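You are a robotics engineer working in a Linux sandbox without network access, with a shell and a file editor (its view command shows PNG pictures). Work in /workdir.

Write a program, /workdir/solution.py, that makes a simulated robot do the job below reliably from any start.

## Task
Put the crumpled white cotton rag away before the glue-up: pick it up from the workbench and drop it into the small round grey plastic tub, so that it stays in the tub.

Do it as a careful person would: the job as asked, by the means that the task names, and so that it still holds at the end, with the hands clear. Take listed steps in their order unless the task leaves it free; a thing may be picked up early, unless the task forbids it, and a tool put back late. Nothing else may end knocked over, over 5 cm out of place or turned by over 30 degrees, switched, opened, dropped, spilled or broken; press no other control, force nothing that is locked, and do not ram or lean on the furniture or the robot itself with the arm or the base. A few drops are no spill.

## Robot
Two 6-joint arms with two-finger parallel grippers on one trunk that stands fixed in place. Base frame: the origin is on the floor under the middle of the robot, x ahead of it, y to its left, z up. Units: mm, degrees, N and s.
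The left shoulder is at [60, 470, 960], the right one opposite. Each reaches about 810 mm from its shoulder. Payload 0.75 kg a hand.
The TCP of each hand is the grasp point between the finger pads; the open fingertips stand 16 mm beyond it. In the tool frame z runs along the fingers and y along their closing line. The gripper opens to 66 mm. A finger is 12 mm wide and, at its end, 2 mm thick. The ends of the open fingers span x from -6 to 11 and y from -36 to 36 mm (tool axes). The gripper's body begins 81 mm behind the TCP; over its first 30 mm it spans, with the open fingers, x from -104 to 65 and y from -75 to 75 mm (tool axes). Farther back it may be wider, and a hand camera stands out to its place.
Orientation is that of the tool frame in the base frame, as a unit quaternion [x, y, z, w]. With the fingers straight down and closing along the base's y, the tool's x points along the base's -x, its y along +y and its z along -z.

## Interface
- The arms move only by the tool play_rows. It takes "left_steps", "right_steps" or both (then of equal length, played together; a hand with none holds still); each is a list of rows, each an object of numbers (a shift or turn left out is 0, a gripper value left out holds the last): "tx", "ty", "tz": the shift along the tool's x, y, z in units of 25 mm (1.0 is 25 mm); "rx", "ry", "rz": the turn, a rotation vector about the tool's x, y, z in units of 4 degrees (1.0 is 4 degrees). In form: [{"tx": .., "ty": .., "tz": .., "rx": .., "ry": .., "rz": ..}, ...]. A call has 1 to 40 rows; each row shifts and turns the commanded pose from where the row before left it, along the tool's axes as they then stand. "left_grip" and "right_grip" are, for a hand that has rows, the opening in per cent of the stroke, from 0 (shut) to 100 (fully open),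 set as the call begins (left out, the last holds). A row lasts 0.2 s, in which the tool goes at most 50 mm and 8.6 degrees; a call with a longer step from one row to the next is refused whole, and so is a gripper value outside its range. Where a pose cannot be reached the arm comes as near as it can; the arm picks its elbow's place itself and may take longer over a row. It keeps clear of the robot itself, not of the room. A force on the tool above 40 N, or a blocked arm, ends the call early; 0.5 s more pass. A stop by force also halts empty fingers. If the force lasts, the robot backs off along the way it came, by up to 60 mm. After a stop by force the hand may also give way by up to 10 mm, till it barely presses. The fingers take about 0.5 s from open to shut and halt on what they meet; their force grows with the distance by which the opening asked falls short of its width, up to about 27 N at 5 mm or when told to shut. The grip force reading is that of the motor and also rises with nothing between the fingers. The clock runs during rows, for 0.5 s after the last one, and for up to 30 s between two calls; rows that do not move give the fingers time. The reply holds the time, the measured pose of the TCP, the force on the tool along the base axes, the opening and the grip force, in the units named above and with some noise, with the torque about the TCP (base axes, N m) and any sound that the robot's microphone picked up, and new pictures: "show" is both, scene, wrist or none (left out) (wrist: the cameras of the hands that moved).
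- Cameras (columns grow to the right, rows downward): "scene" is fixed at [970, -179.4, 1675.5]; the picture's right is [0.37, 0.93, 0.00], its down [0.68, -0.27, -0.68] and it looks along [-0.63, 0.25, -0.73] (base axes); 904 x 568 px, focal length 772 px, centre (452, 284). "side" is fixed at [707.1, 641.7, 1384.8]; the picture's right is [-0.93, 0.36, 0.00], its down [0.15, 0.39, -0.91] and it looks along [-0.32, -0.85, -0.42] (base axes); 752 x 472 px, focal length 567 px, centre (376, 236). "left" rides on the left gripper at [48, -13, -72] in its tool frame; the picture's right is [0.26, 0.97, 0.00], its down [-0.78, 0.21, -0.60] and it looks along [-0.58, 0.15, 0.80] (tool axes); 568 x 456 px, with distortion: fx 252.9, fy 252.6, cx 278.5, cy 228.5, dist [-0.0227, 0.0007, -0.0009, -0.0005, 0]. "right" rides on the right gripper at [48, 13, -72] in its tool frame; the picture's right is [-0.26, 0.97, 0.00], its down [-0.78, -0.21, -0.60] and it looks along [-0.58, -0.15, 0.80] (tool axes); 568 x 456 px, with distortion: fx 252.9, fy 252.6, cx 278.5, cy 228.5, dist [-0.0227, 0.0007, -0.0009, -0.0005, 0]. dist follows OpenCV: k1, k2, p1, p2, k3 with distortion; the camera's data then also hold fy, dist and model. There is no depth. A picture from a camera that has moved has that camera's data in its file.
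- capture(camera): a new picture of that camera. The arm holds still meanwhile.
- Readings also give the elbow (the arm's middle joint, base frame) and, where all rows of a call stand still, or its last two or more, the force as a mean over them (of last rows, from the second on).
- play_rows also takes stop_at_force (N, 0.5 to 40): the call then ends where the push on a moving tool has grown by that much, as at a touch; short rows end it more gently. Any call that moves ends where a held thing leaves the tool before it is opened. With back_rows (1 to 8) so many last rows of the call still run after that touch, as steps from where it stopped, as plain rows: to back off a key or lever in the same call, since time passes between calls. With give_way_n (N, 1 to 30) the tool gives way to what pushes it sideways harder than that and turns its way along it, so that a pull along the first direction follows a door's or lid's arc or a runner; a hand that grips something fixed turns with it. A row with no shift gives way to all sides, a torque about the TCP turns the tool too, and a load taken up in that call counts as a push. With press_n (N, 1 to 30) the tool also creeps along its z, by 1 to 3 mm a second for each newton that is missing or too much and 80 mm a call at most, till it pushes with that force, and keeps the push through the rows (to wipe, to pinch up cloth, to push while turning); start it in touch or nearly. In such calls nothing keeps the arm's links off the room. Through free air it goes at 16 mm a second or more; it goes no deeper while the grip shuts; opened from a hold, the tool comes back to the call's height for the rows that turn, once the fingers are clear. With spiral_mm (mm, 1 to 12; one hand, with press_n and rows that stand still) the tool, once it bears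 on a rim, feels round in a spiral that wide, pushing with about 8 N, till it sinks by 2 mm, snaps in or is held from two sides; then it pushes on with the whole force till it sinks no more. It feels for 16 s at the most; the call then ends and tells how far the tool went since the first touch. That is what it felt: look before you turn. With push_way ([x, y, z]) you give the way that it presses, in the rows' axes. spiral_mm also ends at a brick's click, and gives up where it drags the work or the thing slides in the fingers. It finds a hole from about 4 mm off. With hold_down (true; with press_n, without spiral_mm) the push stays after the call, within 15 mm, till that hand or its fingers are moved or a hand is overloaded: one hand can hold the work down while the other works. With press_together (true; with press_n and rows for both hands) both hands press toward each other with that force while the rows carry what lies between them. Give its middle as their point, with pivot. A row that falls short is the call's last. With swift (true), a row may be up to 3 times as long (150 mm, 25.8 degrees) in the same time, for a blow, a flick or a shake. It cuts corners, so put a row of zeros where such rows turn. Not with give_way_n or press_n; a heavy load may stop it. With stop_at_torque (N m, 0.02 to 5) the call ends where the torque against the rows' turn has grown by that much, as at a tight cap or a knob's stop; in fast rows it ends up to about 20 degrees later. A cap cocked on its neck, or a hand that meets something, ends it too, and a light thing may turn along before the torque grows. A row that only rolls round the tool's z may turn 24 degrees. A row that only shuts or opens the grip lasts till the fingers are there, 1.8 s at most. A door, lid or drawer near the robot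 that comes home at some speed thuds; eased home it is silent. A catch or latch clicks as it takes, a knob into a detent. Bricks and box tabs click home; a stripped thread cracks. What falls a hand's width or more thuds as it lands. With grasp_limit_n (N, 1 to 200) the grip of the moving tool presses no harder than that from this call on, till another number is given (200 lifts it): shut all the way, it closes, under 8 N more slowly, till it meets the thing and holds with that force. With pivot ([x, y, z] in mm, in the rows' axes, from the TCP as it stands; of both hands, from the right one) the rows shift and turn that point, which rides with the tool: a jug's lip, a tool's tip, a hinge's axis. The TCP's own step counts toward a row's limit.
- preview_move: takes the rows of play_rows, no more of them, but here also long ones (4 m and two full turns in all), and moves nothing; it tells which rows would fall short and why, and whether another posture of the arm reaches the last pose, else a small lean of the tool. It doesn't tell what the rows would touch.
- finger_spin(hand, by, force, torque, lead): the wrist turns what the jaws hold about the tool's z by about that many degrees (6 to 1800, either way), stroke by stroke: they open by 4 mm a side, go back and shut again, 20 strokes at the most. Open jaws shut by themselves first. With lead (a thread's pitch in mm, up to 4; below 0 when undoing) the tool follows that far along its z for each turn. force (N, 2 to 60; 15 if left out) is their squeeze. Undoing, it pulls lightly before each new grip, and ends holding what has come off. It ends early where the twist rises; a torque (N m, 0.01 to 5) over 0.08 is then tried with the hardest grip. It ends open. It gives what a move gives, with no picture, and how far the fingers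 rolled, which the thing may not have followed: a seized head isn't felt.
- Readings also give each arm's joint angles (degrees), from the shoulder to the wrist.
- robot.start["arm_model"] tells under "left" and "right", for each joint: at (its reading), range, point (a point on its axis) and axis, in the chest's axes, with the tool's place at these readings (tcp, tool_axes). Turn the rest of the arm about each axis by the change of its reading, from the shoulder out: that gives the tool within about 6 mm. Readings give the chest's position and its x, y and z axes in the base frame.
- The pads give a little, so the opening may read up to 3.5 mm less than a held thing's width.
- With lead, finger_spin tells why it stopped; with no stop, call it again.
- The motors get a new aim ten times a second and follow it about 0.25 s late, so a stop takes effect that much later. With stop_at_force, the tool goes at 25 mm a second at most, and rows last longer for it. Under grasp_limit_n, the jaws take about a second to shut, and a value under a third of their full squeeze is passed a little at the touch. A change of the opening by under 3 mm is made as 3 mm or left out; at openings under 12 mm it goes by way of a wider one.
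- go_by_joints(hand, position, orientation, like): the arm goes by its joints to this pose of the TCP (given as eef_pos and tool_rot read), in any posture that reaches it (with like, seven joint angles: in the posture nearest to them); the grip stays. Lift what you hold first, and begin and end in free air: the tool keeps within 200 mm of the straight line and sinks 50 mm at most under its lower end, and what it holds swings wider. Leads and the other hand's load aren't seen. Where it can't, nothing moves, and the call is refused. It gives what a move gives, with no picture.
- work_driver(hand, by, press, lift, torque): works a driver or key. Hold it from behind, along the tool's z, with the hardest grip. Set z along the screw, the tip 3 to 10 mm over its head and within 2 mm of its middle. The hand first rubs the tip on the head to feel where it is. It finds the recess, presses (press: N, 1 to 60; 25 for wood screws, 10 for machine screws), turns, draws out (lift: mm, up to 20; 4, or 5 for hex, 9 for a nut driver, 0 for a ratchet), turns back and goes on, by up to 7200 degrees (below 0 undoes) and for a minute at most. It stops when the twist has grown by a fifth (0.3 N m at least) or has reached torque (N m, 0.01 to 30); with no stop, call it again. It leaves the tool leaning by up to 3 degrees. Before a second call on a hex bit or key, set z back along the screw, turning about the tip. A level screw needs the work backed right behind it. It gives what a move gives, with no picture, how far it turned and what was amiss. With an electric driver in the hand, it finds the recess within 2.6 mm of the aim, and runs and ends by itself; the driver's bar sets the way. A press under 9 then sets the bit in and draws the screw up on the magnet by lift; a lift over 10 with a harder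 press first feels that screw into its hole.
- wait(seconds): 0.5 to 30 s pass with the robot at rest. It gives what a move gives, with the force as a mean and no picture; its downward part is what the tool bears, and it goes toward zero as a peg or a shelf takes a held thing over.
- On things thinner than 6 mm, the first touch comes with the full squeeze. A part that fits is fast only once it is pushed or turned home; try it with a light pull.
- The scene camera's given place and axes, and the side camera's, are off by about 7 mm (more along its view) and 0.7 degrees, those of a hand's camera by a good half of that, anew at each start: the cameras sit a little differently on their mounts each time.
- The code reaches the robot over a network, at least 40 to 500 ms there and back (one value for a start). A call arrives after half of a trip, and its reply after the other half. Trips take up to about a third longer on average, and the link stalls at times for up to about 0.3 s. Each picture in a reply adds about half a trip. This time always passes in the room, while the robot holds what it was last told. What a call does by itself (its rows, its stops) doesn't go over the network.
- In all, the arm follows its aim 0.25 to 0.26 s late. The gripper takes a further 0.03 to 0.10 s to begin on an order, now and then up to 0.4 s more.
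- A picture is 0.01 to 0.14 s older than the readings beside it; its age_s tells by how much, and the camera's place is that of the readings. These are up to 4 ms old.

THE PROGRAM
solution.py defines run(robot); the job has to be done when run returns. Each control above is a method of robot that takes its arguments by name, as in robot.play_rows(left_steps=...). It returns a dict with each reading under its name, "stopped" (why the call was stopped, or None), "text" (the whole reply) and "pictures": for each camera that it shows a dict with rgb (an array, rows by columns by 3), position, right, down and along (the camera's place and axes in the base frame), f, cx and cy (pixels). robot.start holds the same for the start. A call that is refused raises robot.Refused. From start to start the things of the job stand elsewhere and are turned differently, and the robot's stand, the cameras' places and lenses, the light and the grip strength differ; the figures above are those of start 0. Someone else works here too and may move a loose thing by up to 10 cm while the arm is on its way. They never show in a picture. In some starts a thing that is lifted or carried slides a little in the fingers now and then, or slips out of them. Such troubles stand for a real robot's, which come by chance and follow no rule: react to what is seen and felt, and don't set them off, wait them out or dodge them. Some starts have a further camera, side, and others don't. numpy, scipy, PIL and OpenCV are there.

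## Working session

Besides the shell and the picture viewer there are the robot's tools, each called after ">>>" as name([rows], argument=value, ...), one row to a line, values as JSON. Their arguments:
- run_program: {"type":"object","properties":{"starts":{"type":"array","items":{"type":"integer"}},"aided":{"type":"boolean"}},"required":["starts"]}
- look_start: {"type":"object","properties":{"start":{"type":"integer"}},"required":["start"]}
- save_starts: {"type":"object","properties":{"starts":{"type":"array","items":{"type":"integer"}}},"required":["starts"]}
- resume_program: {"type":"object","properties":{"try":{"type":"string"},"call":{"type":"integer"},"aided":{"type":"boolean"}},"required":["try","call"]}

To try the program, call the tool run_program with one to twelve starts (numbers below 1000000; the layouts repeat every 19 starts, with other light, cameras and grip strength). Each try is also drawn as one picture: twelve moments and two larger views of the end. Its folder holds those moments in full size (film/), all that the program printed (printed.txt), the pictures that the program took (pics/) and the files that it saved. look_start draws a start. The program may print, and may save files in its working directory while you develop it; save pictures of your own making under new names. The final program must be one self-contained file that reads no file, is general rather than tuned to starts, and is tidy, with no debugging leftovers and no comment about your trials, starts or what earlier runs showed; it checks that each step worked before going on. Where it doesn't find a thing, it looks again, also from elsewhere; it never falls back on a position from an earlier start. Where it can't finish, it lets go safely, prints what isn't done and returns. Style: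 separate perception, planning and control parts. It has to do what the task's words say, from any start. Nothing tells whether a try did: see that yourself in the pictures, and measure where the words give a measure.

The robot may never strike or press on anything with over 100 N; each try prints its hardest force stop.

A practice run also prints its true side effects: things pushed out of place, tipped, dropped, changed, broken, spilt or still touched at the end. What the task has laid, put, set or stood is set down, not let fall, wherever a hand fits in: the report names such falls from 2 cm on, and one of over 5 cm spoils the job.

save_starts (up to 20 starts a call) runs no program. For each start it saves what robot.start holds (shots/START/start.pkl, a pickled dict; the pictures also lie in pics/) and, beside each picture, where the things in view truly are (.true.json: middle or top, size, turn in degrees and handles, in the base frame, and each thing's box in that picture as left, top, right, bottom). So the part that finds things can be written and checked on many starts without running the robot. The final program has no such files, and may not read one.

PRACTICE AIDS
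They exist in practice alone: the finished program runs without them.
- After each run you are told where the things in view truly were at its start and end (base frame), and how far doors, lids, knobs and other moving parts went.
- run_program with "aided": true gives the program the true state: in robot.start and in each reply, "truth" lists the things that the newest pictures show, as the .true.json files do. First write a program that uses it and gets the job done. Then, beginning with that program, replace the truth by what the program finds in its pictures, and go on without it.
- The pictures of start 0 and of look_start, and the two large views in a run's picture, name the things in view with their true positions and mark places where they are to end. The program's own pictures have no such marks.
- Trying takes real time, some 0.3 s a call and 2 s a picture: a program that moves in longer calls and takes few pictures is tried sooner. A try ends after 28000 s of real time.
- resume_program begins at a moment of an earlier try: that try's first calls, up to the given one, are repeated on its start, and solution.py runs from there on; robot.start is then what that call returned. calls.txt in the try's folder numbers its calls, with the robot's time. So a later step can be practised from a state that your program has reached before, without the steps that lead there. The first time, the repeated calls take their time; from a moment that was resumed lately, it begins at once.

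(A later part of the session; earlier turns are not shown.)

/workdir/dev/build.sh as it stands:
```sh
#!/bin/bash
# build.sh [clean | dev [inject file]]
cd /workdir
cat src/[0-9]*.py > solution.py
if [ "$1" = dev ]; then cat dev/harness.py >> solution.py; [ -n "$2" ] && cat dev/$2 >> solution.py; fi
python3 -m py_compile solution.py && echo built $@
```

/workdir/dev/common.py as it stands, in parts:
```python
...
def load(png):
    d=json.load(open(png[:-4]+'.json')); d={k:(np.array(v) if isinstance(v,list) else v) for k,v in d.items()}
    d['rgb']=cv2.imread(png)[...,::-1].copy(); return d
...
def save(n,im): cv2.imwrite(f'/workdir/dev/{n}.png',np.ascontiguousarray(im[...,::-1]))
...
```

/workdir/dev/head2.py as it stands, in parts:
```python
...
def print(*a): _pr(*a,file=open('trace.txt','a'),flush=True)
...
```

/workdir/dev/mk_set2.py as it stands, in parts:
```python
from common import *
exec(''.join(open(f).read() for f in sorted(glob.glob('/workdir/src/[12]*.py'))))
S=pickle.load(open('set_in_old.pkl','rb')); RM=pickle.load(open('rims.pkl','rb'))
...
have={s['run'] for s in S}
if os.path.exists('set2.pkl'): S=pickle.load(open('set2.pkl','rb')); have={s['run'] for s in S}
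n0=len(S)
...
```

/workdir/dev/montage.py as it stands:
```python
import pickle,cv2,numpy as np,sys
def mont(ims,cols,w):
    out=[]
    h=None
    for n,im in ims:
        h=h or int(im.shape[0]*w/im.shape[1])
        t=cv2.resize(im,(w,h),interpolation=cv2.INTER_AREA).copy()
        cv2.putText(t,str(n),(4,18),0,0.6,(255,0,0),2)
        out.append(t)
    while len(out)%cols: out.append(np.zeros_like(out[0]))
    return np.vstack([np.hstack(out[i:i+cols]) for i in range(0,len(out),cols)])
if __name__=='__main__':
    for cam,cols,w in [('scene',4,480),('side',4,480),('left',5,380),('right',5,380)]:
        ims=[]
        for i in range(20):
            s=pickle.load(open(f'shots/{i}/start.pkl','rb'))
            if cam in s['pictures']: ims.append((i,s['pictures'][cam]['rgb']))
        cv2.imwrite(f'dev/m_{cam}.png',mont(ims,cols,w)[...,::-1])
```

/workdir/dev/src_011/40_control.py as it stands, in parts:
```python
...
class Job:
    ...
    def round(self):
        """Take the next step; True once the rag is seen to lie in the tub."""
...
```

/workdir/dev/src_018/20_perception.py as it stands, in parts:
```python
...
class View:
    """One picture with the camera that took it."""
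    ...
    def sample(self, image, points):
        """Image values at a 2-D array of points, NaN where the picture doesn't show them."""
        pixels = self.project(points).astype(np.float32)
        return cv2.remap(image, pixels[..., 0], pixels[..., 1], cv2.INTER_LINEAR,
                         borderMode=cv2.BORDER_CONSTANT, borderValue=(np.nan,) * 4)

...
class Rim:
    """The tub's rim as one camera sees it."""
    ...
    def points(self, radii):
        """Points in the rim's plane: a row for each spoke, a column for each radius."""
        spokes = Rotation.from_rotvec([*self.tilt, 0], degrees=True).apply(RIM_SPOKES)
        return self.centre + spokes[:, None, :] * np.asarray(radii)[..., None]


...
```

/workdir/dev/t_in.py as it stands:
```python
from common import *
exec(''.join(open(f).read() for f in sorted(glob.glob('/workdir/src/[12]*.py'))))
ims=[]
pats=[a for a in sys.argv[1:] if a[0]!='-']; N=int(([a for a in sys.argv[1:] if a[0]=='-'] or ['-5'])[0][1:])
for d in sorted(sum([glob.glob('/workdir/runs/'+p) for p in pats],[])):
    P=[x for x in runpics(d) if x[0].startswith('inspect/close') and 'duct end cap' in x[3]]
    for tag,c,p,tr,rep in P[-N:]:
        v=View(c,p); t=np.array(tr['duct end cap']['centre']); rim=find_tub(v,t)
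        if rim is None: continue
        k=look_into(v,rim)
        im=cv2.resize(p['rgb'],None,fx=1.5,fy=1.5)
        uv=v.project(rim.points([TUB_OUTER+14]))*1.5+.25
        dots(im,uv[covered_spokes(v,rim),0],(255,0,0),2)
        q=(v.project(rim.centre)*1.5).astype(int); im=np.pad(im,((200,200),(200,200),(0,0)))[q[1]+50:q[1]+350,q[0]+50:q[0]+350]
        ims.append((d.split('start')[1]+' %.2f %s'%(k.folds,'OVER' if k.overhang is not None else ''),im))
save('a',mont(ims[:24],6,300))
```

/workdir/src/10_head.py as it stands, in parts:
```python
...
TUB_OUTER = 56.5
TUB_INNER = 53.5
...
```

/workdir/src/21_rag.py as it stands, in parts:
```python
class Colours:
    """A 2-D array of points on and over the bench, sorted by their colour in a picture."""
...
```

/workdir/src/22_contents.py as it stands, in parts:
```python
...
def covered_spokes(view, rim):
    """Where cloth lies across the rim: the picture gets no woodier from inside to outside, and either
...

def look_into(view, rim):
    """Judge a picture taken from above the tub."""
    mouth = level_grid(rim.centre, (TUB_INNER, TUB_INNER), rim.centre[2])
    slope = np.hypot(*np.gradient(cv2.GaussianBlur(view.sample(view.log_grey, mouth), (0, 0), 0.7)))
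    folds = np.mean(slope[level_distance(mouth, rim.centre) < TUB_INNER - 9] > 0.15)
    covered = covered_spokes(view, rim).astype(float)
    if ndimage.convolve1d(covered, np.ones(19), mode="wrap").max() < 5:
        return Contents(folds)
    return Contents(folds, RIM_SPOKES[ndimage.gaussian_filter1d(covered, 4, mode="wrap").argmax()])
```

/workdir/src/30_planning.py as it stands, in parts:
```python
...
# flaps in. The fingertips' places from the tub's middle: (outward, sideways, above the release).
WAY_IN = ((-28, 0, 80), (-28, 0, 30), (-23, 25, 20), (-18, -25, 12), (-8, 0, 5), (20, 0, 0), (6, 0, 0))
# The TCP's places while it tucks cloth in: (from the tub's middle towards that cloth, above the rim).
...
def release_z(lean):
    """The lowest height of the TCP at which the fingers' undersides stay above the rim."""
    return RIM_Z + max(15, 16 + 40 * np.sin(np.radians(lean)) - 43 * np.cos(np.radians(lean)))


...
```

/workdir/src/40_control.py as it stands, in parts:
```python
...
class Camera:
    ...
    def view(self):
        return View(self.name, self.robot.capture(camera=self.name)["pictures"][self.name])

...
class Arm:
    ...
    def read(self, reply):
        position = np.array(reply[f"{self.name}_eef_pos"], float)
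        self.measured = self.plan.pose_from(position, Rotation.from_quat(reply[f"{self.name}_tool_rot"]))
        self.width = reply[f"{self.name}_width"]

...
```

```bash
cd /workdir; sed -i 's/(-8, 0, 5), (20, 0, 0), (6, 0, 0))/(-8, 0, 5), (13, 0, 0))/; s/return RIM_Z + max(15, 16 + 40 \* np.sin/return RIM_Z + max(12, 8 + 40 * np.sin/' src/30_planning.py; grep -n "WAY_IN =\|max(12" src/30_planning.py; cd dev; python3 mk_set2.py; python3 - <<'E'
import pickle
S=pickle.load(open('set2.pkl','rb'))
for i,s in enumerate(S):
    if s['lab']=='?':
        far=max((((c[0]-s['tub'][0])**2+(c[1]-s['tub'][1])**2)**.5) for c in s['rag']['own_corners'])
        s['lab']='flap' if far>60 else 'in'; print(i,s['run'],s['lab'])
pickle.dump(S,open('set2.pkl','wb'))
E
cat > v_unw.py <<'E'
from common import *
exec(''.join(open(f).read() for f in sorted(glob.glob('/workdir/src/[12]*.py'))))
S=pickle.load(open('set2.pkl','rb')); rows=[]
RIM_ANGLES = np.linspace(0, 2 * np.pi, 360, endpoint=False)
RIM_SPOKES = np.column_stack([np.cos(RIM_ANGLES), np.sin(RIM_ANGLES), 0 * RIM_ANGLES])
for i in eval(sys.argv[1]):
    s=S[i]; v=View(s['cam'],s['pic']); rim=Rim(*s['rim'][:2]); r=np.arange(35,72,0.33)
    P=rim.points(r); im=np.nan_to_num(v.sample(s['pic']['rgb'].astype(np.float32),P)).astype(np.uint8).transpose(1,0,2)[::-1]
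    im=cv2.resize(im,(880,im.shape[0]))
    for R in (TUB_INNER,TUB_OUTER): im[len(r)-1-int((R-35)/.33),::12]=(255,0,0)
    near=RIM_SPOKES@(v.position-rim.centre)>TUB_OUTER; im[-3:,cv2.resize(near[None].astype(np.uint8),(880,1))[0]>0]=(0,0,255)
    im=np.ascontiguousarray(im); cv2.putText(im,'%d %s'%(i,s['lab']),(2,14),0,0.5,(255,0,0),1); rows.append(np.pad(im,((2,2),(4,4),(0,0))))
if len(rows)%2: rows.append(rows[0]*0)
save('a',np.vstack([np.hstack(rows[k:k+2]) for k in range(0,len(rows),2)]))
E
python3 v_unw.py '[109,127,38,11,105,73,87,84,67,17,115,95,100,5,68,123]'
```

```text
23:WAY_IN = ((-28, 0, 80), (-28, 0, 30), (-23, 25, 20), (-18, -25, 12), (-8, 0, 5), (13, 0, 0))
54:    return RIM_Z + max(12, 8 + 40 * np.sin(np.radians(lean)) - 43 * np.cos(np.radians(lean)))
['015_start50', '015_start51', '015_start52', '015_start53']
116 130
116 020_start101 flap
117 020_start101 in
118 020_start158 flap
119 020_start158 in
120 020_start29 in
121 020_start32 in
122 020_start44 in
123 020_start63 in
124 020_start67 in
125 020_start70 in
126 020_start74 in
127 020_start82 flap
128 020_start86 in
129 020_start93 in
```

View /workdir/dev/a.png

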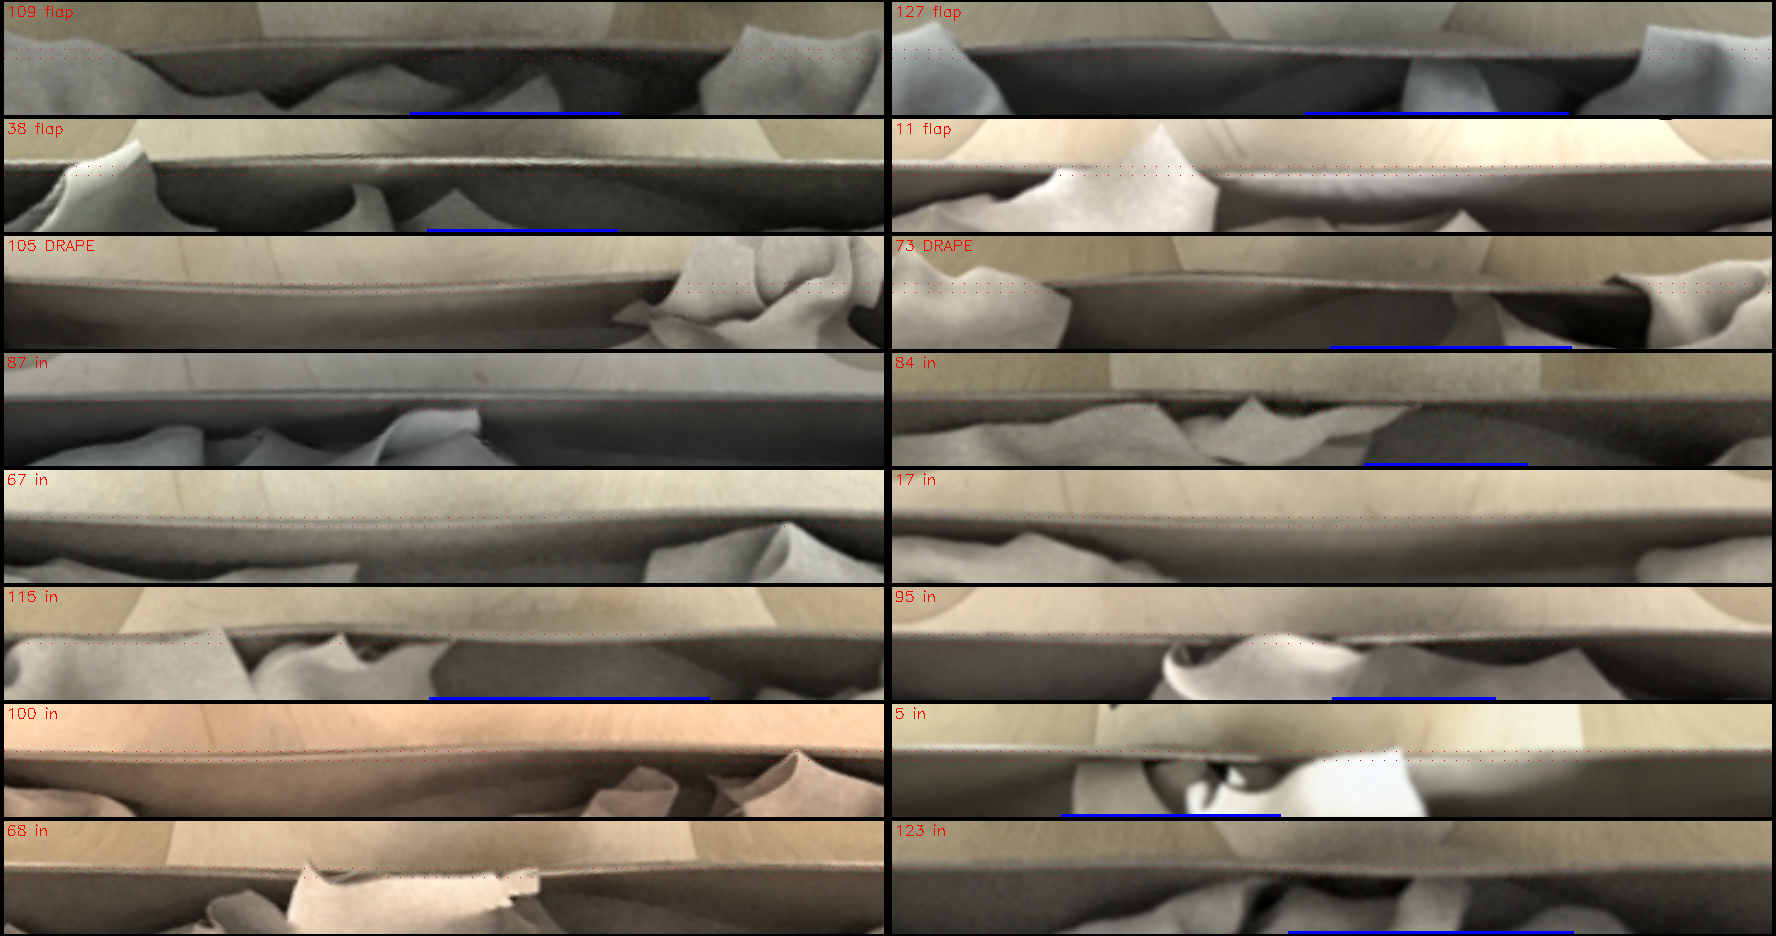

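```bash
cd /workdir/dev; cat > t_set4.py <<'E'
from common import *
exec(''.join(open(f).read() for f in sorted(glob.glob('/workdir/src/[12]*.py'))))
S=pickle.load(open('set2.pkl','rb'))
V=[(View(s['cam'],s['pic']),Rim(*s['rim'][:2])) for s in S]
base=[covered_spokes(*v) for v in V]
def wrap(view,rim,e,w,far,ratio):
    r=np.arange(TUB_INNER-13,TUB_OUTER+80,1.0); C=Colours(view,rim.points(r))
    band=(r>=TUB_OUTER+e-1)&(r<=TUB_OUTER+e+1); across=r<=TUB_OUTER+e-1
    least=C.whiteness[:,across].min(axis=1); wall=np.median(C.whiteness[:,(r>TUB_INNER-8)&(r<TUB_INNER-2)])
    return (C.tone[:,band].mean(axis=1)<-0.07)&(least>w)&(least>ratio*wall)&(RIM_SPOKES@(view.position-rim.centre)<far)
for a in [(2,0.6,56,0),(3,0.6,56,0),(2,0.7,56,0),(2,0.5,56,1.5),(3,0.5,56,1.5),(2,0.6,999,1.5),(2.5,0.6,40,1.3)]:
    out={}; print(a)
    for i,s in enumerate(S):
        c=(wrap(*V[i],*a)|base[i]).astype(float); f=lambda n: round(n*ndimage.uniform_filter1d(c,n,mode='wrap').max())
        out.setdefault(s['lab'],[]).append((f(19),i))
    for k,o in out.items():
        o=sorted(o,reverse=k in('in','EMPTY'))[:7 if k in('in','flap') else 3]; print('   ',k,' '.join('%d(#%d)'%x for x in o),end='')
    print()
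E
python3 t_set4.py
```

```text
(2, 0.6, 56, 0)
    DRAPE 2(#3) 8(#105) 9(#6)    in 5(#95) 5(#68) 3(#115) 3(#17) 3(#5) 2(#120) 2(#84)    flap 0(#38) 7(#11) 8(#7) 8(#14) 8(#127) 9(#118) 10(#13)    EMPTY 1(#101) 0(#98) 0(#82)
(3, 0.6, 56, 0)
    DRAPE 2(#3) 8(#105) 9(#6)    in 5(#95) 5(#68) 3(#17) 3(#5) 2(#120) 2(#84) 2(#40)    flap 0(#38) 6(#14) 7(#11) 7(#127) 8(#7) 8(#103) 8(#116)    EMPTY 1(#101) 0(#98) 0(#82)
(2, 0.7, 56, 0)
    DRAPE 2(#3) 8(#105) 9(#6)    in 4(#95) 3(#115) 3(#17) 3(#5) 2(#120) 2(#31) 1(#124)    flap 0(#38) 5(#127) 7(#7) 7(#11) 7(#14) 8(#51) 9(#103)    EMPTY 1(#101) 0(#98) 0(#82)
(2, 0.5, 56, 1.5)
    DRAPE 2(#3) 8(#105) 10(#2)    in 6(#68) 4(#95) 4(#40) 3(#115) 3(#17) 3(#12) 3(#5)    flap 0(#38) 7(#7) 7(#11) 7(#14) 9(#103) 9(#118) 10(#13)    EMPTY 1(#101) 0(#98) 0(#82)
(3, 0.5, 56, 1.5)
    DRAPE 2(#3) 8(#105) 9(#6)    in 6(#68) 4(#95) 4(#40) 3(#17) 3(#12) 3(#5) 2(#120)    flap 0(#38) 6(#14) 7(#7) 7(#11) 8(#103) 8(#116) 9(#118)    EMPTY 1(#101) 0(#98) 0(#82)
(2, 0.6, 999, 1.5)
    DRAPE 2(#3) 8(#105) 9(#6)    in 5(#68) 4(#95) 3(#123) 3(#119) 3(#115) 3(#17) 3(#5)    flap 0(#38) 7(#11) 7(#14) 8(#7) 8(#127) 9(#103) 9(#118)    EMPTY 1(#101) 0(#98) 0(#82)
(2.5, 0.6, 40, 1.3)
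    DRAPE 2(#3) 8(#105) 9(#6)    in 5(#68) 3(#17) 3(#5) 2(#120) 2(#95) 2(#84) 2(#40)    flap 0(#38) 6(#7) 7(#11) 7(#14) 7(#127) 8(#103) 8(#116)    EMPTY 1(#101) 0(#98) 0(#82)
```

```bash
cd /workdir/dev; cat > t_set5.py <<'E'
exec(open('t_set4.py').read().split('for a in')[0])
def noline(view,rim):
    inside, outside = rim.points(TUB_INNER - np.arange(2, 8)), rim.points(TUB_OUTER + np.arange(4, 10))
    warmer, brighter = ((view.sample(image, outside) - view.sample(image, inside)).mean(axis=1) for image in (view.warmth, view.log_grey))
    profile = view.sample(view.woodiness, rim.points(np.arange(TUB_INNER - 10, TUB_OUTER + 10.1, 0.5)))
    fine, coarse = (ndimage.gaussian_filter1d(profile, sigma, axis=1, order=1) for sigma in (1.5, 5))
    line = np.abs(ndimage.median_filter(np.nan_to_num(fine - coarse), (5, 1), mode="wrap")[:, 14:-14]).max(axis=1)
    r=np.arange(TUB_INNER-13,TUB_OUTER+80,1.0); C=Colours(view,rim.points(r))
    return (warmer<0.06)&(brighter<0.5)&(line<0.01)&(C.whiteness[:,(r>=TUB_OUTER+4)&(r<=TUB_OUTER+8)].mean(axis=1)>0.4)
NL=[noline(*v) for v in V]
for a in [(2,0.6,999,1.5),(2,0.55,999,1.4),(2,0.5,999,1.3),(3,0.55,999,1.4),(2,0.6,999,0)]:
  W=[wrap(*v,*a) for v in V]
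  for name,other in (('alone',[w&False for w in W]),('+noline',NL)):
    out={}; print(a,name)
    for i,s in enumerate(S):
        c=(W[i]|other[i]).astype(float); f=lambda n: round(n*ndimage.uniform_filter1d(c,n,mode='wrap').max())
        out.setdefault(s['lab'],[]).append((f(19),i))
    for k,o in out.items():
        o=sorted(o,reverse=k in('in','EMPTY'))[:6 if k in('in','flap','DRAPE') else 1]; print('   ',k,' '.join('%d(#%d)'%x for x in o),end='')
    print()
E
python3 t_set5.py
```

```text
(2, 0.6, 999, 1.5) alone
    DRAPE 0(#3) 0(#46) 0(#96) 0(#105) 1(#42) 3(#6)    in 5(#68) 4(#95) 3(#115) 2(#123) 2(#119) 2(#40)    flap 0(#38) 3(#34) 4(#36) 5(#51) 6(#33) 6(#35)    EMPTY 0(#101)
(2, 0.6, 999, 1.5) +noline
    DRAPE 2(#3) 4(#105) 5(#96) 7(#46) 7(#55) 9(#6)    in 5(#68) 4(#95) 3(#115) 3(#17) 2(#123) 2(#119)    flap 0(#38) 7(#7) 7(#11) 7(#14) 8(#127) 9(#103)    EMPTY 1(#101)
(2, 0.55, 999, 1.4) alone
    DRAPE 0(#3) 0(#46) 0(#105) 3(#96) 4(#6) 5(#42)    in 10(#68) 6(#95) 4(#123) 4(#40) 3(#115) 2(#119)    flap 0(#38) 4(#36) 6(#33) 6(#34) 6(#51) 6(#103)    EMPTY 0(#101)
(2, 0.55, 999, 1.4) +noline
    DRAPE 2(#3) 4(#105) 7(#46) 8(#55) 8(#96) 10(#6)    in 10(#68) 6(#95) 4(#123) 4(#40) 3(#115) 3(#17)    flap 0(#38) 7(#11) 7(#14) 8(#7) 9(#103) 9(#118)    EMPTY 1(#101)
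(2, 0.5, 999, 1.3) alone
    DRAPE 0(#3) 1(#105) 2(#46) 4(#96) 5(#6) 9(#55)    in 11(#68) 6(#95) 4(#123) 4(#40) 4(#12) 3(#119)    flap 0(#38) 5(#36) 7(#11) 7(#35) 7(#51) 7(#103)    EMPTY 0(#101)
(2, 0.5, 999, 1.3) +noline
    DRAPE 2(#3) 5(#105) 8(#96) 9(#46) 9(#55) 10(#73)    in 11(#68) 6(#95) 4(#123) 4(#40) 4(#12) 3(#119)    flap 0(#38) 7(#11) 8(#7) 8(#14) 9(#118) 10(#13)    EMPTY 1(#101)
(3, 0.55, 999, 1.4) alone
    DRAPE 0(#3) 0(#46) 0(#105) 3(#6) 3(#96) 5(#42)    in 8(#68) 6(#95) 4(#123) 4(#40) 2(#119) 2(#23)    flap 0(#38) 4(#36) 5(#103) 6(#14) 6(#33) 6(#34)    EMPTY 0(#101)
(3, 0.55, 999, 1.4) +noline
    DRAPE 2(#3) 4(#105) 7(#46) 8(#55) 8(#96) 9(#6)    in 8(#68) 6(#95) 4(#123) 4(#40) 3(#17) 2(#119)    flap 0(#38) 6(#14) 7(#7) 7(#11) 8(#103) 8(#116)    EMPTY 1(#101)
(2, 0.6, 999, 0) alone
    DRAPE 0(#3) 1(#105) 3(#6) 5(#96) 7(#46) 8(#2)    in 5(#95) 5(#68) 3(#115) 2(#123) 2(#119) 2(#40)    flap 0(#38) 5(#51) 6(#36) 7(#11) 7(#103) 8(#7)    EMPTY 0(#101)
(2, 0.6, 999, 0) +noline
    DRAPE 2(#3) 5(#105) 9(#6) 9(#96) 10(#55) 10(#73)    in 5(#95) 5(#68) 3(#115) 3(#17) 2(#123) 2(#119)    flap 0(#38) 7(#11) 8(#7) 8(#14) 8(#127) 9(#118)    EMPTY 1(#101)
```

```bash
cd /workdir; python3 - <<'E'
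p='src/22_contents.py'; s=open(p).read()
s=s.replace('''def look_into(''','''def wrapped_spokes(view, rim):
    """Where cloth is folded tightly over the rim: it is much whiter than the inner wall, without
    a dark gap, up to just outside the rim."""
    radii = np.arange(TUB_INNER - 13, TUB_OUTER + 80)
    colours = Colours(view, rim.points(radii))
    wall = np.median(colours.whiteness[:, np.abs(radii - (TUB_INNER - 5)) < 3])
    white = colours.whiteness[:, radii <= TUB_OUTER + 1].min(axis=1) > max(0.6, 1.5 * wall)
    return white & (colours.tone[:, np.abs(radii - (TUB_OUTER + 2)) <= 1].mean(axis=1) < -0.07)


def look_into(''')
s=s.replace("covered = covered_spokes(view, rim).astype(float)","covered = (covered_spokes(view, rim) | wrapped_spokes(view, rim)).astype(float)")
open(p,'w').write(s)
E
cd dev; cat > t_set6.py <<'E'
from common import *
exec(''.join(open(f).read() for f in sorted(glob.glob('/workdir/src/[12]*.py'))))
S=pickle.load(open('set2.pkl','rb')); out={}
for i,s in enumerate(S):
    k=look_into(View(s['cam'],s['pic']),Rim(*s['rim'][:2])); out.setdefault((s['lab'],k.overhang is not None),[]).append(i)
for k,v in sorted(out.items()): print(k,len(v),v[:6])
E
python3 t_set6.py; cd ..; dev/build.sh dev
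```

```text
('DRAPE', False) 1 [3]
('DRAPE', True) 26 [0, 1, 2, 6, 39, 42]
('EMPTY', False) 15 [49, 52, 54, 56, 58, 60]
('flap', False) 1 [38]
('flap', True) 21 [7, 9, 10, 11, 13, 14]
('in', False) 65 [4, 5, 8, 12, 15, 16]
('in', True) 1 [68]
built dev
```

>>> run_program(starts=[82,101,158,177,196,105,162,112,108,154,155,156], aided=true)

```text
start 82: the program ran to its end; ended at 254 s after 123 calls; force stops 0; side effects: none; picture: runs/021_start82/film.png
truly, at the start (base frame, mm): cotton rag middle [684.0, 67.0, 910.0], its own corners [[767.0, 48.0, 901.0], [660.0, 6.0, 901.0], [625.0, 13.0, 903.0], [651.0, 103.0, 901.0]], 44% lying open; duct end cap middle [583.0, -62.0, 933.0], turned -98.0 degrees
truly, at the end (base frame, mm): cotton rag middle [597.0, -57.0, 926.0], its own corners [[624.0, -57.0, 906.0], [610.0, -13.0, 925.0], [536.0, -58.0, 916.0], [570.0, -38.0, 905.0]], 25% lying open; duct end cap middle [583.0, -49.0, 933.0], turned -94.0 degrees
Setback: the fingers came up empty.
Setback: the fingers came up empty.
The rag lies in the tub.

start 101: the program ran to its end; ended at 135 s after 72 calls; force stops 0; side effects: none; picture: runs/021_start101/film.png
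truly, at the start (base frame, mm): cotton rag middle [684.0, 67.0, 910.0], its own corners [[767.0, 48.0, 901.0], [660.0, 6.0, 901.0], [625.0, 13.0, 903.0], [651.0, 103.0, 901.0]], 44% lying open; duct end cap middle [583.0, -62.0, 933.0], turned -98.0 degrees
truly, at the end (base frame, mm): cotton rag middle [584.0, -72.0, 926.0], its own corners [[592.0, -11.0, 912.0], [577.0, -67.0, 905.0], [603.0, -83.0, 905.0], [535.0, -73.0, 908.0]], 24% lying open; duct end cap middle [583.0, -62.0, 933.0], turned -98.0 degrees
The rag lies in the tub.

start 158: the program ran to its end; ended at 264 s after 120 calls; force stops 0; side effects: none; picture: runs/021_start158/film.png
truly, at the start (base frame, mm): cotton rag middle [684.0, 67.0, 910.0], its own corners [[767.0, 48.0, 901.0], [660.0, 5.0, 901.0], [625.0, 12.0, 903.0], [651.0, 103.0, 901.0]], 44% lying open; duct end cap middle [583.0, -62.0, 933.0], turned -98.0 degrees
truly, at the end (base frame, mm): cotton rag middle [576.0, -60.0, 924.0], its own corners [[616.0, -30.0, 905.0], [603.0, -36.0, 907.0], [599.0, -76.0, 905.0], [551.0, -36.0, 906.0]], 24% lying open; duct end cap middle [583.0, -62.0, 933.0], turned -98.0 degrees
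Setback: the fingers came up empty.
Setback: the fingers came up empty.
Setback: the fingers came up empty.
Setback: the fingers came up empty.
Not quite done: part of the rag still lies over the tub's rim.

start 177: the program ran to its end; ended at 122 s after 49 calls; force stops 0; side effects: none; picture: runs/021_start177/film.png
truly, at the start (base frame, mm): cotton rag middle [684.0, 67.0, 910.0], its own corners [[767.0, 48.0, 901.0], [660.0, 5.0, 901.0], [625.0, 12.0, 903.0], [651.0, 103.0, 901.0]], 44% lying open; duct end cap middle [583.0, -62.0, 933.0], turned -98.0 degrees
truly, at the end (base frame, mm): cotton rag middle [589.0, -51.0, 925.0], its own corners [[529.0, -67.0, 938.0], [584.0, -32.0, 907.0], [561.0, -52.0, 913.0], [571.0, -52.0, 916.0]], 25% lying open; duct end cap middle [580.0, -58.0, 933.0], turned -98.0 degrees
Setback: the fingers came up empty.
The rag lies in the tub.

start 196: the program ran to its end; ended at 137 s after 50 calls; force stops 0; side effects: none; picture: runs/021_start196/film.png
truly, at the start (base frame, mm): cotton rag middle [684.0, 67.0, 910.0], its own corners [[767.0, 48.0, 901.0], [660.0, 6.0, 901.0], [625.0, 13.0, 903.0], [651.0, 103.0, 901.0]], 44% lying open; duct end cap middle [583.0, -62.0, 933.0], turned -98.0 degrees
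truly, at the end (base frame, mm): cotton rag middle [586.0, -54.0, 927.0], its own corners [[629.0, -74.0, 905.0], [559.0, -91.0, 905.0], [553.0, -83.0, 910.0], [566.0, -13.0, 923.0]], 24% lying open; duct end cap middle [583.0, -62.0, 933.0], turned -98.0 degrees
The rag lies in the tub.

start 105: the program ran to its end; ended at 65 s after 30 calls; force stops 0; side effects: none; picture: runs/021_start105/film.png
truly, at the start (base frame, mm): cotton rag middle [734.0, 167.0, 910.0], its own corners [[817.0, 148.0, 901.0], [710.0, 106.0, 901.0], [675.0, 113.0, 903.0], [701.0, 203.0, 901.0]], 44% lying open; duct end cap middle [531.0, -47.0, 933.0], turned 157.0 degrees
truly, at the end (base frame, mm): cotton rag middle [525.0, -47.0, 923.0], its own corners [[498.0, -51.0, 905.0], [508.0, -54.0, 907.0], [480.0, -46.0, 940.0], [509.0, -19.0, 941.0]], 25% lying open; duct end cap middle [531.0, -47.0, 933.0], turned 157.0 degrees
The rag lies in the tub.

start 162: the program ran to its end; ended at 61 s after 30 calls; force stops 0; side effects: none; picture: runs/021_start162/film.png
truly, at the start (base frame, mm): cotton rag middle [734.0, 167.0, 910.0], its own corners [[817.0, 148.0, 901.0], [710.0, 105.0, 901.0], [675.0, 112.0, 903.0], [701.0, 203.0, 901.0]], 44% lying open; duct end cap middle [531.0, -47.0, 933.0], turned 157.0 degrees
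truly, at the end (base frame, mm): cotton rag middle [531.0, -55.0, 920.0], its own corners [[504.0, -81.0, 905.0], [529.0, -83.0, 906.0], [491.0, -75.0, 908.0], [519.0, -14.0, 910.0]], 26% lying open; duct end cap middle [531.0, -47.0, 933.0], turned 157.0 degrees
The rag lies in the tub.

start 112: the program ran to its end; ended at 65 s after 31 calls; force stops 0; side effects: none; picture: runs/021_start112/film.png
truly, at the start (base frame, mm): cotton rag middle [684.0, 217.0, 910.0], its own corners [[767.0, 198.0, 901.0], [660.0, 156.0, 901.0], [625.0, 163.0, 903.0], [651.0, 253.0, 901.0]], 44% lying open; duct end cap middle [539.0, -76.0, 933.0], turned 85.0 degrees; tape measure middle [600.0, -200.0, 933.0], turned -140.0 degrees
truly, at the end (base frame, mm): cotton rag middle [532.0, -73.0, 921.0], its own corners [[558.0, -121.0, 905.0], [501.0, -110.0, 917.0], [493.0, -93.0, 960.0], [529.0, -25.0, 947.0]], 30% lying open; duct end cap middle [539.0, -76.0, 933.0], turned 85.0 degrees; tape measure middle [600.0, -200.0, 933.0], turned -140.0 degrees
The rag lies in the tub.

start 108: the program ran to its end; ended at 77 s after 34 calls; force stops 0; side effects: none; picture: runs/021_start108/film.png
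truly, at the start (base frame, mm): cotton rag middle [734.0, 167.0, 910.0], its own corners [[817.0, 148.0, 901.0], [710.0, 105.0, 901.0], [675.0, 112.0, 903.0], [701.0, 203.0, 901.0]], 44% lying open; duct end cap middle [501.0, -116.0, 933.0], turned -178.0 degrees
truly, at the end (base frame, mm): cotton rag middle [508.0, -112.0, 921.0], its own corners [[511.0, -142.0, 905.0], [465.0, -132.0, 905.0], [449.0, -121.0, 919.0], [499.0, -72.0, 928.0]], 28% lying open; duct end cap middle [501.0, -116.0, 933.0], turned -178.0 degrees
The rag lies in the tub.

start 154: the program ran to its end; ended at 61 s after 31 calls; force stops 0; side effects: none; picture: runs/021_start154/film.png
truly, at the start (base frame, mm): cotton rag middle [684.0, 117.0, 910.0], its own corners [[767.0, 98.0, 901.0], [660.0, 55.0, 901.0], [625.0, 62.0, 903.0], [651.0, 153.0, 901.0]], 44% lying open; duct end cap middle [450.0, -104.0, 933.0], turned 178.0 degrees; tape measure middle [600.0, -300.0, 933.0], turned -140.0 degrees
truly, at the end (base frame, mm): cotton rag middle [447.0, -111.0, 921.0], its own corners [[475.0, -125.0, 905.0], [417.0, -136.0, 905.0], [412.0, -131.0, 906.0], [465.0, -64.0, 905.0]], 25% lying open; duct end cap middle [450.0, -104.0, 933.0], turned 178.0 degrees; tape measure middle [600.0, -300.0, 933.0], turned -140.0 degrees
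The rag lies in the tub.

start 155: the program ran to its end; ended at 64 s after 31 calls; force stops 0; side effects: none; picture: runs/021_start155/film.png
truly, at the start (base frame, mm): cotton rag middle [684.0, 117.0, 910.0], its own corners [[767.0, 98.0, 901.0], [660.0, 55.0, 901.0], [625.0, 62.0, 903.0], [651.0, 153.0, 901.0]], 44% lying open; duct end cap middle [515.0, -73.0, 933.0], turned 174.0 degrees; tape measure middle [600.0, -300.0, 933.0], turned -140.0 degrees
truly, at the end (base frame, mm): cotton rag middle [515.0, -79.0, 917.0], its own corners [[520.0, -117.0, 905.0], [492.0, -112.0, 905.0], [466.0, -90.0, 917.0], [504.0, -37.0, 905.0]], 28% lying open; duct end cap middle [515.0, -73.0, 933.0], turned 174.0 degrees; tape measure middle [600.0, -300.0, 933.0], turned -140.0 degrees
The rag lies in the tub.

start 156: the program ran to its end; ended at 72 s after 31 calls; force stops 0; side effects: none; picture: runs/021_start156/film.png
truly, at the start (base frame, mm): cotton rag middle [684.0, 117.0, 910.0], its own corners [[767.0, 98.0, 901.0], [660.0, 56.0, 901.0], [625.0, 63.0, 903.0], [651.0, 153.0, 901.0]], 44% lying open; duct end cap middle [425.0, -146.0, 933.0], turned 175.0 degrees; tape measure middle [600.0, -300.0, 933.0], turned -140.0 degrees
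truly, at the end (base frame, mm): cotton rag middle [425.0, -151.0, 921.0], its own corners [[455.0, -181.0, 910.0], [390.0, -173.0, 905.0], [375.0, -153.0, 912.0], [436.0, -103.0, 913.0]], 28% lying open; duct end cap middle [425.0, -146.0, 933.0], turned 175.0 degrees; tape measure middle [600.0, -300.0, 933.0], turned -140.0 degrees
The rag lies in the tub.
```

```bash
cd /workdir/dev; python3 sumry.py '021*'; python3 stats.py '021*'; python3 t_in.py '021_start82' '021_start101' '021_start158' '021_start177' '021_start196' -6
```

```text
021_start101 F 35 []
      tub [583 -62] d 13 z 935 top 977.0 far corner (75, 935) folds 0.27 OVER 59
         pinch r r 14 z -16 [39, 10, 165] w 2.2
      tub [583 -62] d 11 z 928 top 967.0 far corner (53, 957) folds 0.21 OVER 74
         pinch r r 13 z -10 [40, 23, 150] w 1.9
      tub [583 -62] d 10 z 926 top 951.0 far corner (52, 912) folds 0.22 
021_start105 F 32 []
      tub [531 -47] d 6 z 923 top 958.0 far corner (51, 940) folds 0.18 
021_start108 F 33 []
      tub [ 501 -116] d 8 z 921 top 947.0 far corner (52, 919) folds 0.26 
021_start112 F 29 []
      tub [539 -76] d 8 z 921 top 960.0 far corner (52, 947) folds 0.22 
021_start154 F 29 []
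      tub [ 450 -104] d 8 z 921 top 954.0 far corner (47, 906) folds 0.30 
021_start155 F 29 []
      tub [515 -73] d 6 z 917 top 940.0 far corner (52, 917) folds 0.25 
021_start156 F 26 []
      tub [ 425 -146] d 5 z 921 top 953.0 far corner (50, 912) folds 0.28 
021_start158 F 34 []
      tub [583 -62] d 16 z 932 top 978.0 far corner (72, 935) folds 0.28 OVER 79
         pinch r r 14 z -10 [37, 21, 150] w 2.0
      tub [583 -62] d 7 z 924 top 949.0 far corner (46, 905) folds 0.24 OVER -160
         pinch r r 5 z -16 [33, -9, -165] w 0.0
         !! SETBACK the fingers came up empty
      tub [583 -62] d 7 z 924 top 949.0 far corner (46, 905) folds 0.24 OVER -160
         pinch r r 78 z -6 [16, 0, 15] w 0.0
         !! SETBACK the fingers came up empty
      tub [583 -62] d 7 z 924 top 949.0 far corner (46, 905) folds 0.23 OVER -160
         pinch r r 18 z -6 [30, -8, -165] w 0.0
         !! SETBACK the fingers came up empty
      tub [583 -62] d 7 z 924 top 949.0 far corner (46, 905) folds 0.23 OVER -160
         pinch r r 78 z -20 [13, 0, 15] w 0.0
         !! SETBACK the fingers came up empty
      tub [583 -62] d 7 z 924 top 949.0 far corner (46, 905) folds 0.23 OVER -160
021_start162 F 31 []
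      tub [531 -47] d 8 z 920 top 951.0 far corner (49, 908) folds 0.24 
021_start177 F 34 []
      tub [583 -62] d 14 z 929 top 975.0 far corner (53, 966) folds 0.34 OVER 144
         pinch l r 7 z 8 [56, 15, 165] w 0.0
         !! SETBACK the fingers came up empty
      tub [580 -58] d 11 z 925 top 960.0 far corner (52, 938) folds 0.39 
021_start196 F 34 []
      tub [583 -62] d 21 z 951 top 988.0 far corner (84, 929) folds 0.25 OVER -15
         pinch r r 20 z -4 [39, -39, -135] w 4.6
      tub [583 -62] d 9 z 927 top 968.0 far corner (52, 923) folds 0.32 
021_start82 F 34 []
      tub [583 -62] d 26 z 944 top 987.0 far corner (79, 951) folds 0.27 OVER -19
         pinch r r 19 z -4 [37, -37, -135] w 0.0
         !! SETBACK the fingers came up empty
      tub [583 -62] d 23 z 934 top 982.0 far corner (63, 982) folds 0.21 OVER -59
         pinch r r 73 z -6 [34, 0, -90] w 0.0
         !! SETBACK the fingers came up empty
      tub [583 -62] d 60 z 943 top 972.0 far corner (115, 901) folds 0.06 OVER -49
         pinch r r 76 z -20 [37, 0, -90] w 2.6
      tub [583 -49] d 9 z 933 top 984.0 far corner (70, 975) folds 0.31 OVER 169
         pinch r r 26 z 8 [33, -9, -135] w 1.6
      tub [583 -49] d 15 z 929 top 972.0 far corner (60, 966) folds 0.25 OVER 100
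         pinch r r 30 z 8 [42, 11, -75] w 2.3
      tub [583 -49] d 16 z 926 top 970.0 far corner (48, 916) folds 0.30 
45 021:105 pinch 50 [-20, -3] hang [20, -7, -42] rel [-10, 4] 976 end [-4, -4] 958.0 51
45 021:154 pinch 47 [-13, -1] hang [14, -2, -23] rel [-1, -3] 979 end [4, -6] 954.0 47
46 021:155 pinch 44 [-20, -4] hang [25, -4, -28] rel [-11, -2] 977 end [5, -4] 940.0 52
47 021:162 pinch 53 [-17, 2] hang [20, -9, -30] rel [-3, 3] 977 end [6, -5] 951.0 49
51 021:156 pinch 47 [-12, -3] hang [17, 0, -23] rel [-8, -5] 978 end [4, -3] 953.0 50
56 021:112 pinch 37 [11, -1] hang [-5, 5, -30] rel [0, -7] 984 end [-7, -3] 960.0 52
59 021:108 pinch 53 [-11, 2] hang [11, 1, -23] rel [1, 0] 985 end [1, 8] 947.0 52
62 021:158 pinch 52 [-12, 7] hang [15, 10, -57] rel [0, -5] 991 end [0, 16] 978.0 72
62 021:177 pinch 53 [-14, 8] hang [16, 10, -60] rel [-2, -6] 988 end [1, 14] 975.0 53
63 021:101 pinch 53 [-13, 9] hang [17, 3, -52] rel [2, -2] 990 end [3, 13] 977.0 75
63 021:82 pinch 53 [-10, 2] hang [19, 4, -28] rel [2, 4] 988 end [20, 17] 987.0 79
64 021:196 pinch 56 [-12, -2] hang [17, 2, -21] rel [6, -2] 990 end [19, 8] 988.0 84
```

View /workdir/dev/a.png

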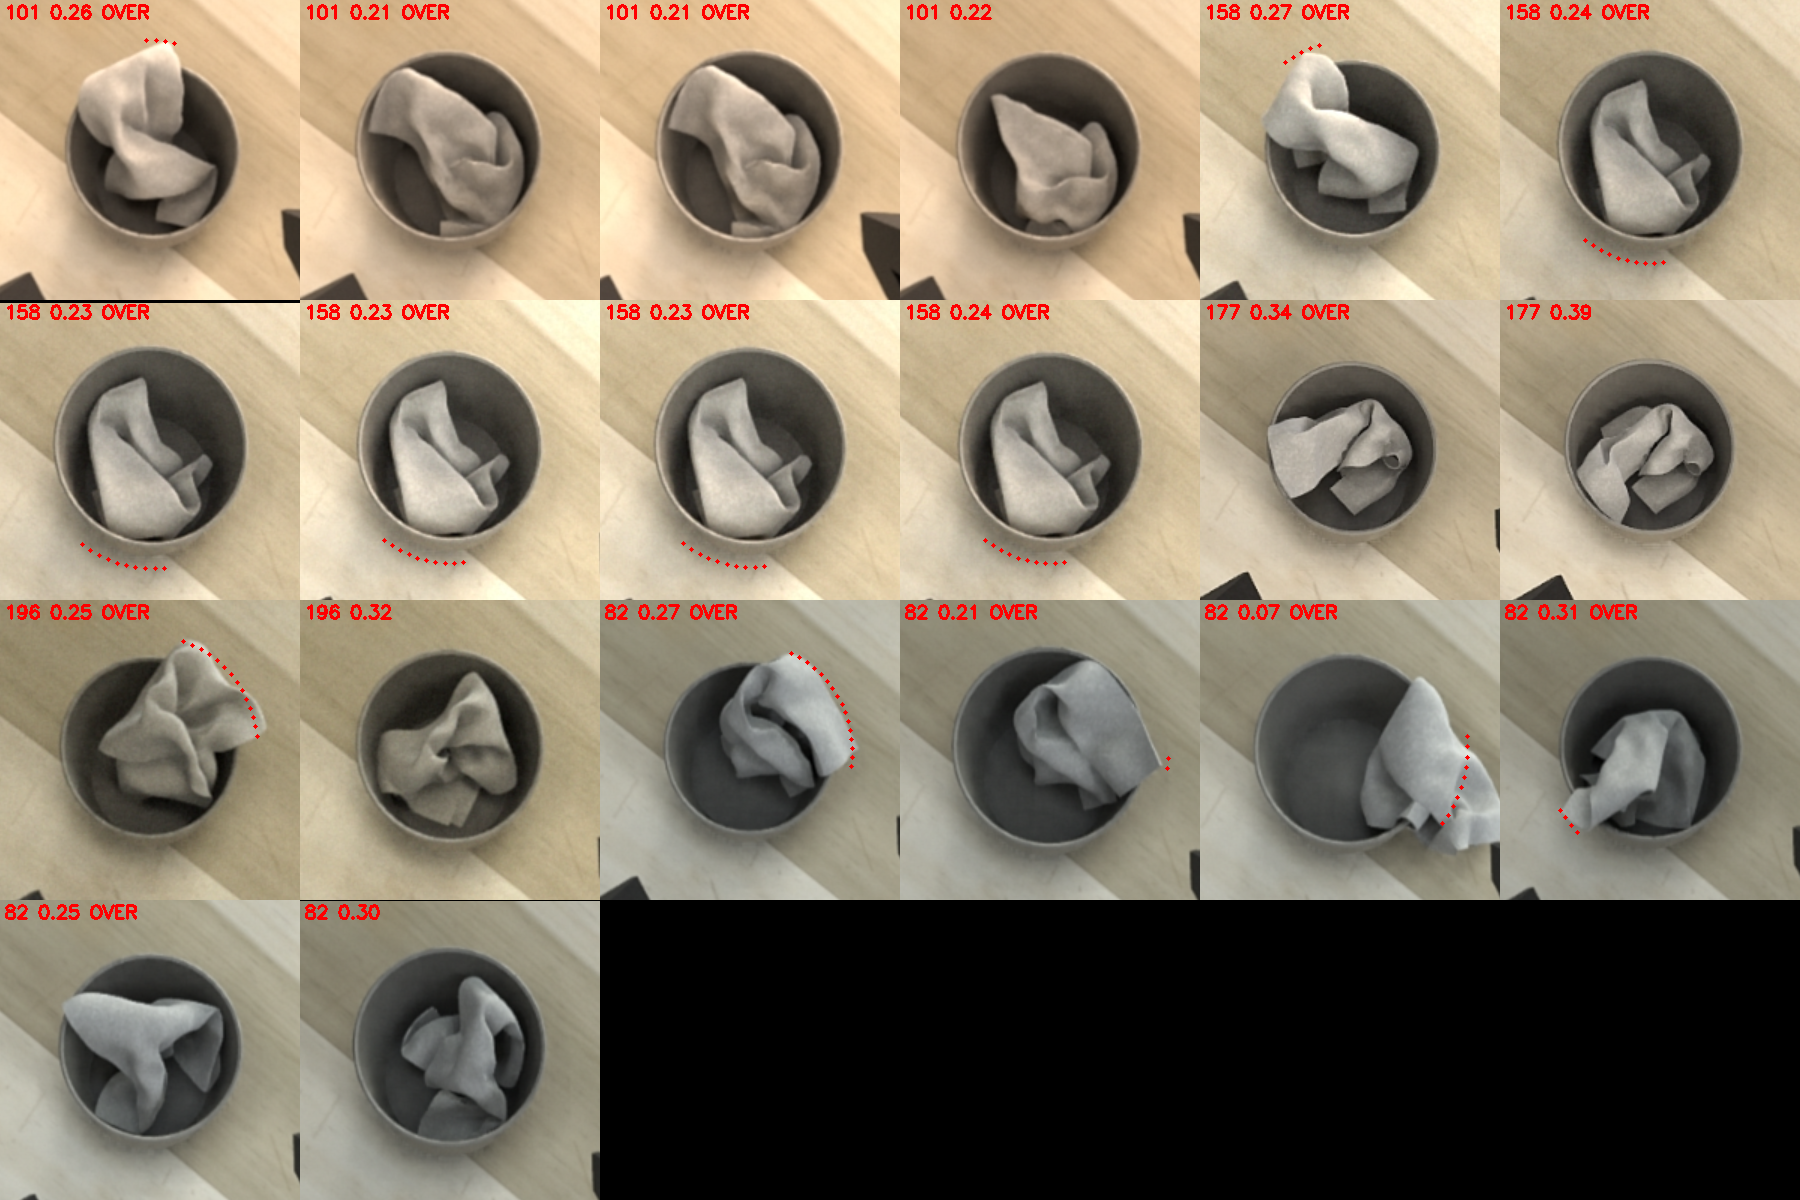

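```bash
cd /workdir/dev; python3 mk_set2.py; python3 - <<'E'
import pickle
S=pickle.load(open('set2.pkl','rb'))
for i,s in enumerate(S):
    if s['lab']=='?':
        far=max((((c[0]-s['tub'][0])**2+(c[1]-s['tub'][1])**2)**.5) for c in s['rag']['own_corners'])
        s['lab']='flap' if far>58 else 'in'; print(i,s['run'],s['lab'],end='; ')
pickle.dump(S,open('set2.pkl','wb'))
E
python3 t_set6.py; python3 v_unw.py '[131,140,142,149,150,146,102,106,113,86,92,14,7,51]'
```

```text
['015_start50', '015_start51', '015_start52', '015_start53']
130 152
130 021_start101 flap; 131 021_start101 in; 132 021_start101 in; 133 021_start105 in; 134 021_start108 in; 135 021_start112 in; 136 021_start154 in; 137 021_start155 in; 138 021_start156 in; 139 021_start158 flap; 140 021_start158 in; 141 021_start162 in; 142 021_start177 in; 143 021_start177 in; 144 021_start196 flap; 145 021_start196 in; 146 021_start82 flap; 147 021_start82 flap; 148 021_start82 flap; 149 021_start82 flap; 150 021_start82 flap; 151 021_start82 in; ('DRAPE', False) 1 [3]
('DRAPE', True) 26 [0, 1, 2, 6, 39, 42]
('EMPTY', False) 15 [49, 52, 54, 56, 58, 60]
('flap', False) 1 [38]
('flap', True) 29 [7, 9, 10, 11, 13, 14]
('in', False) 76 [4, 5, 8, 12, 15, 16]
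('in', True) 4 [68, 131, 140, 142]
```

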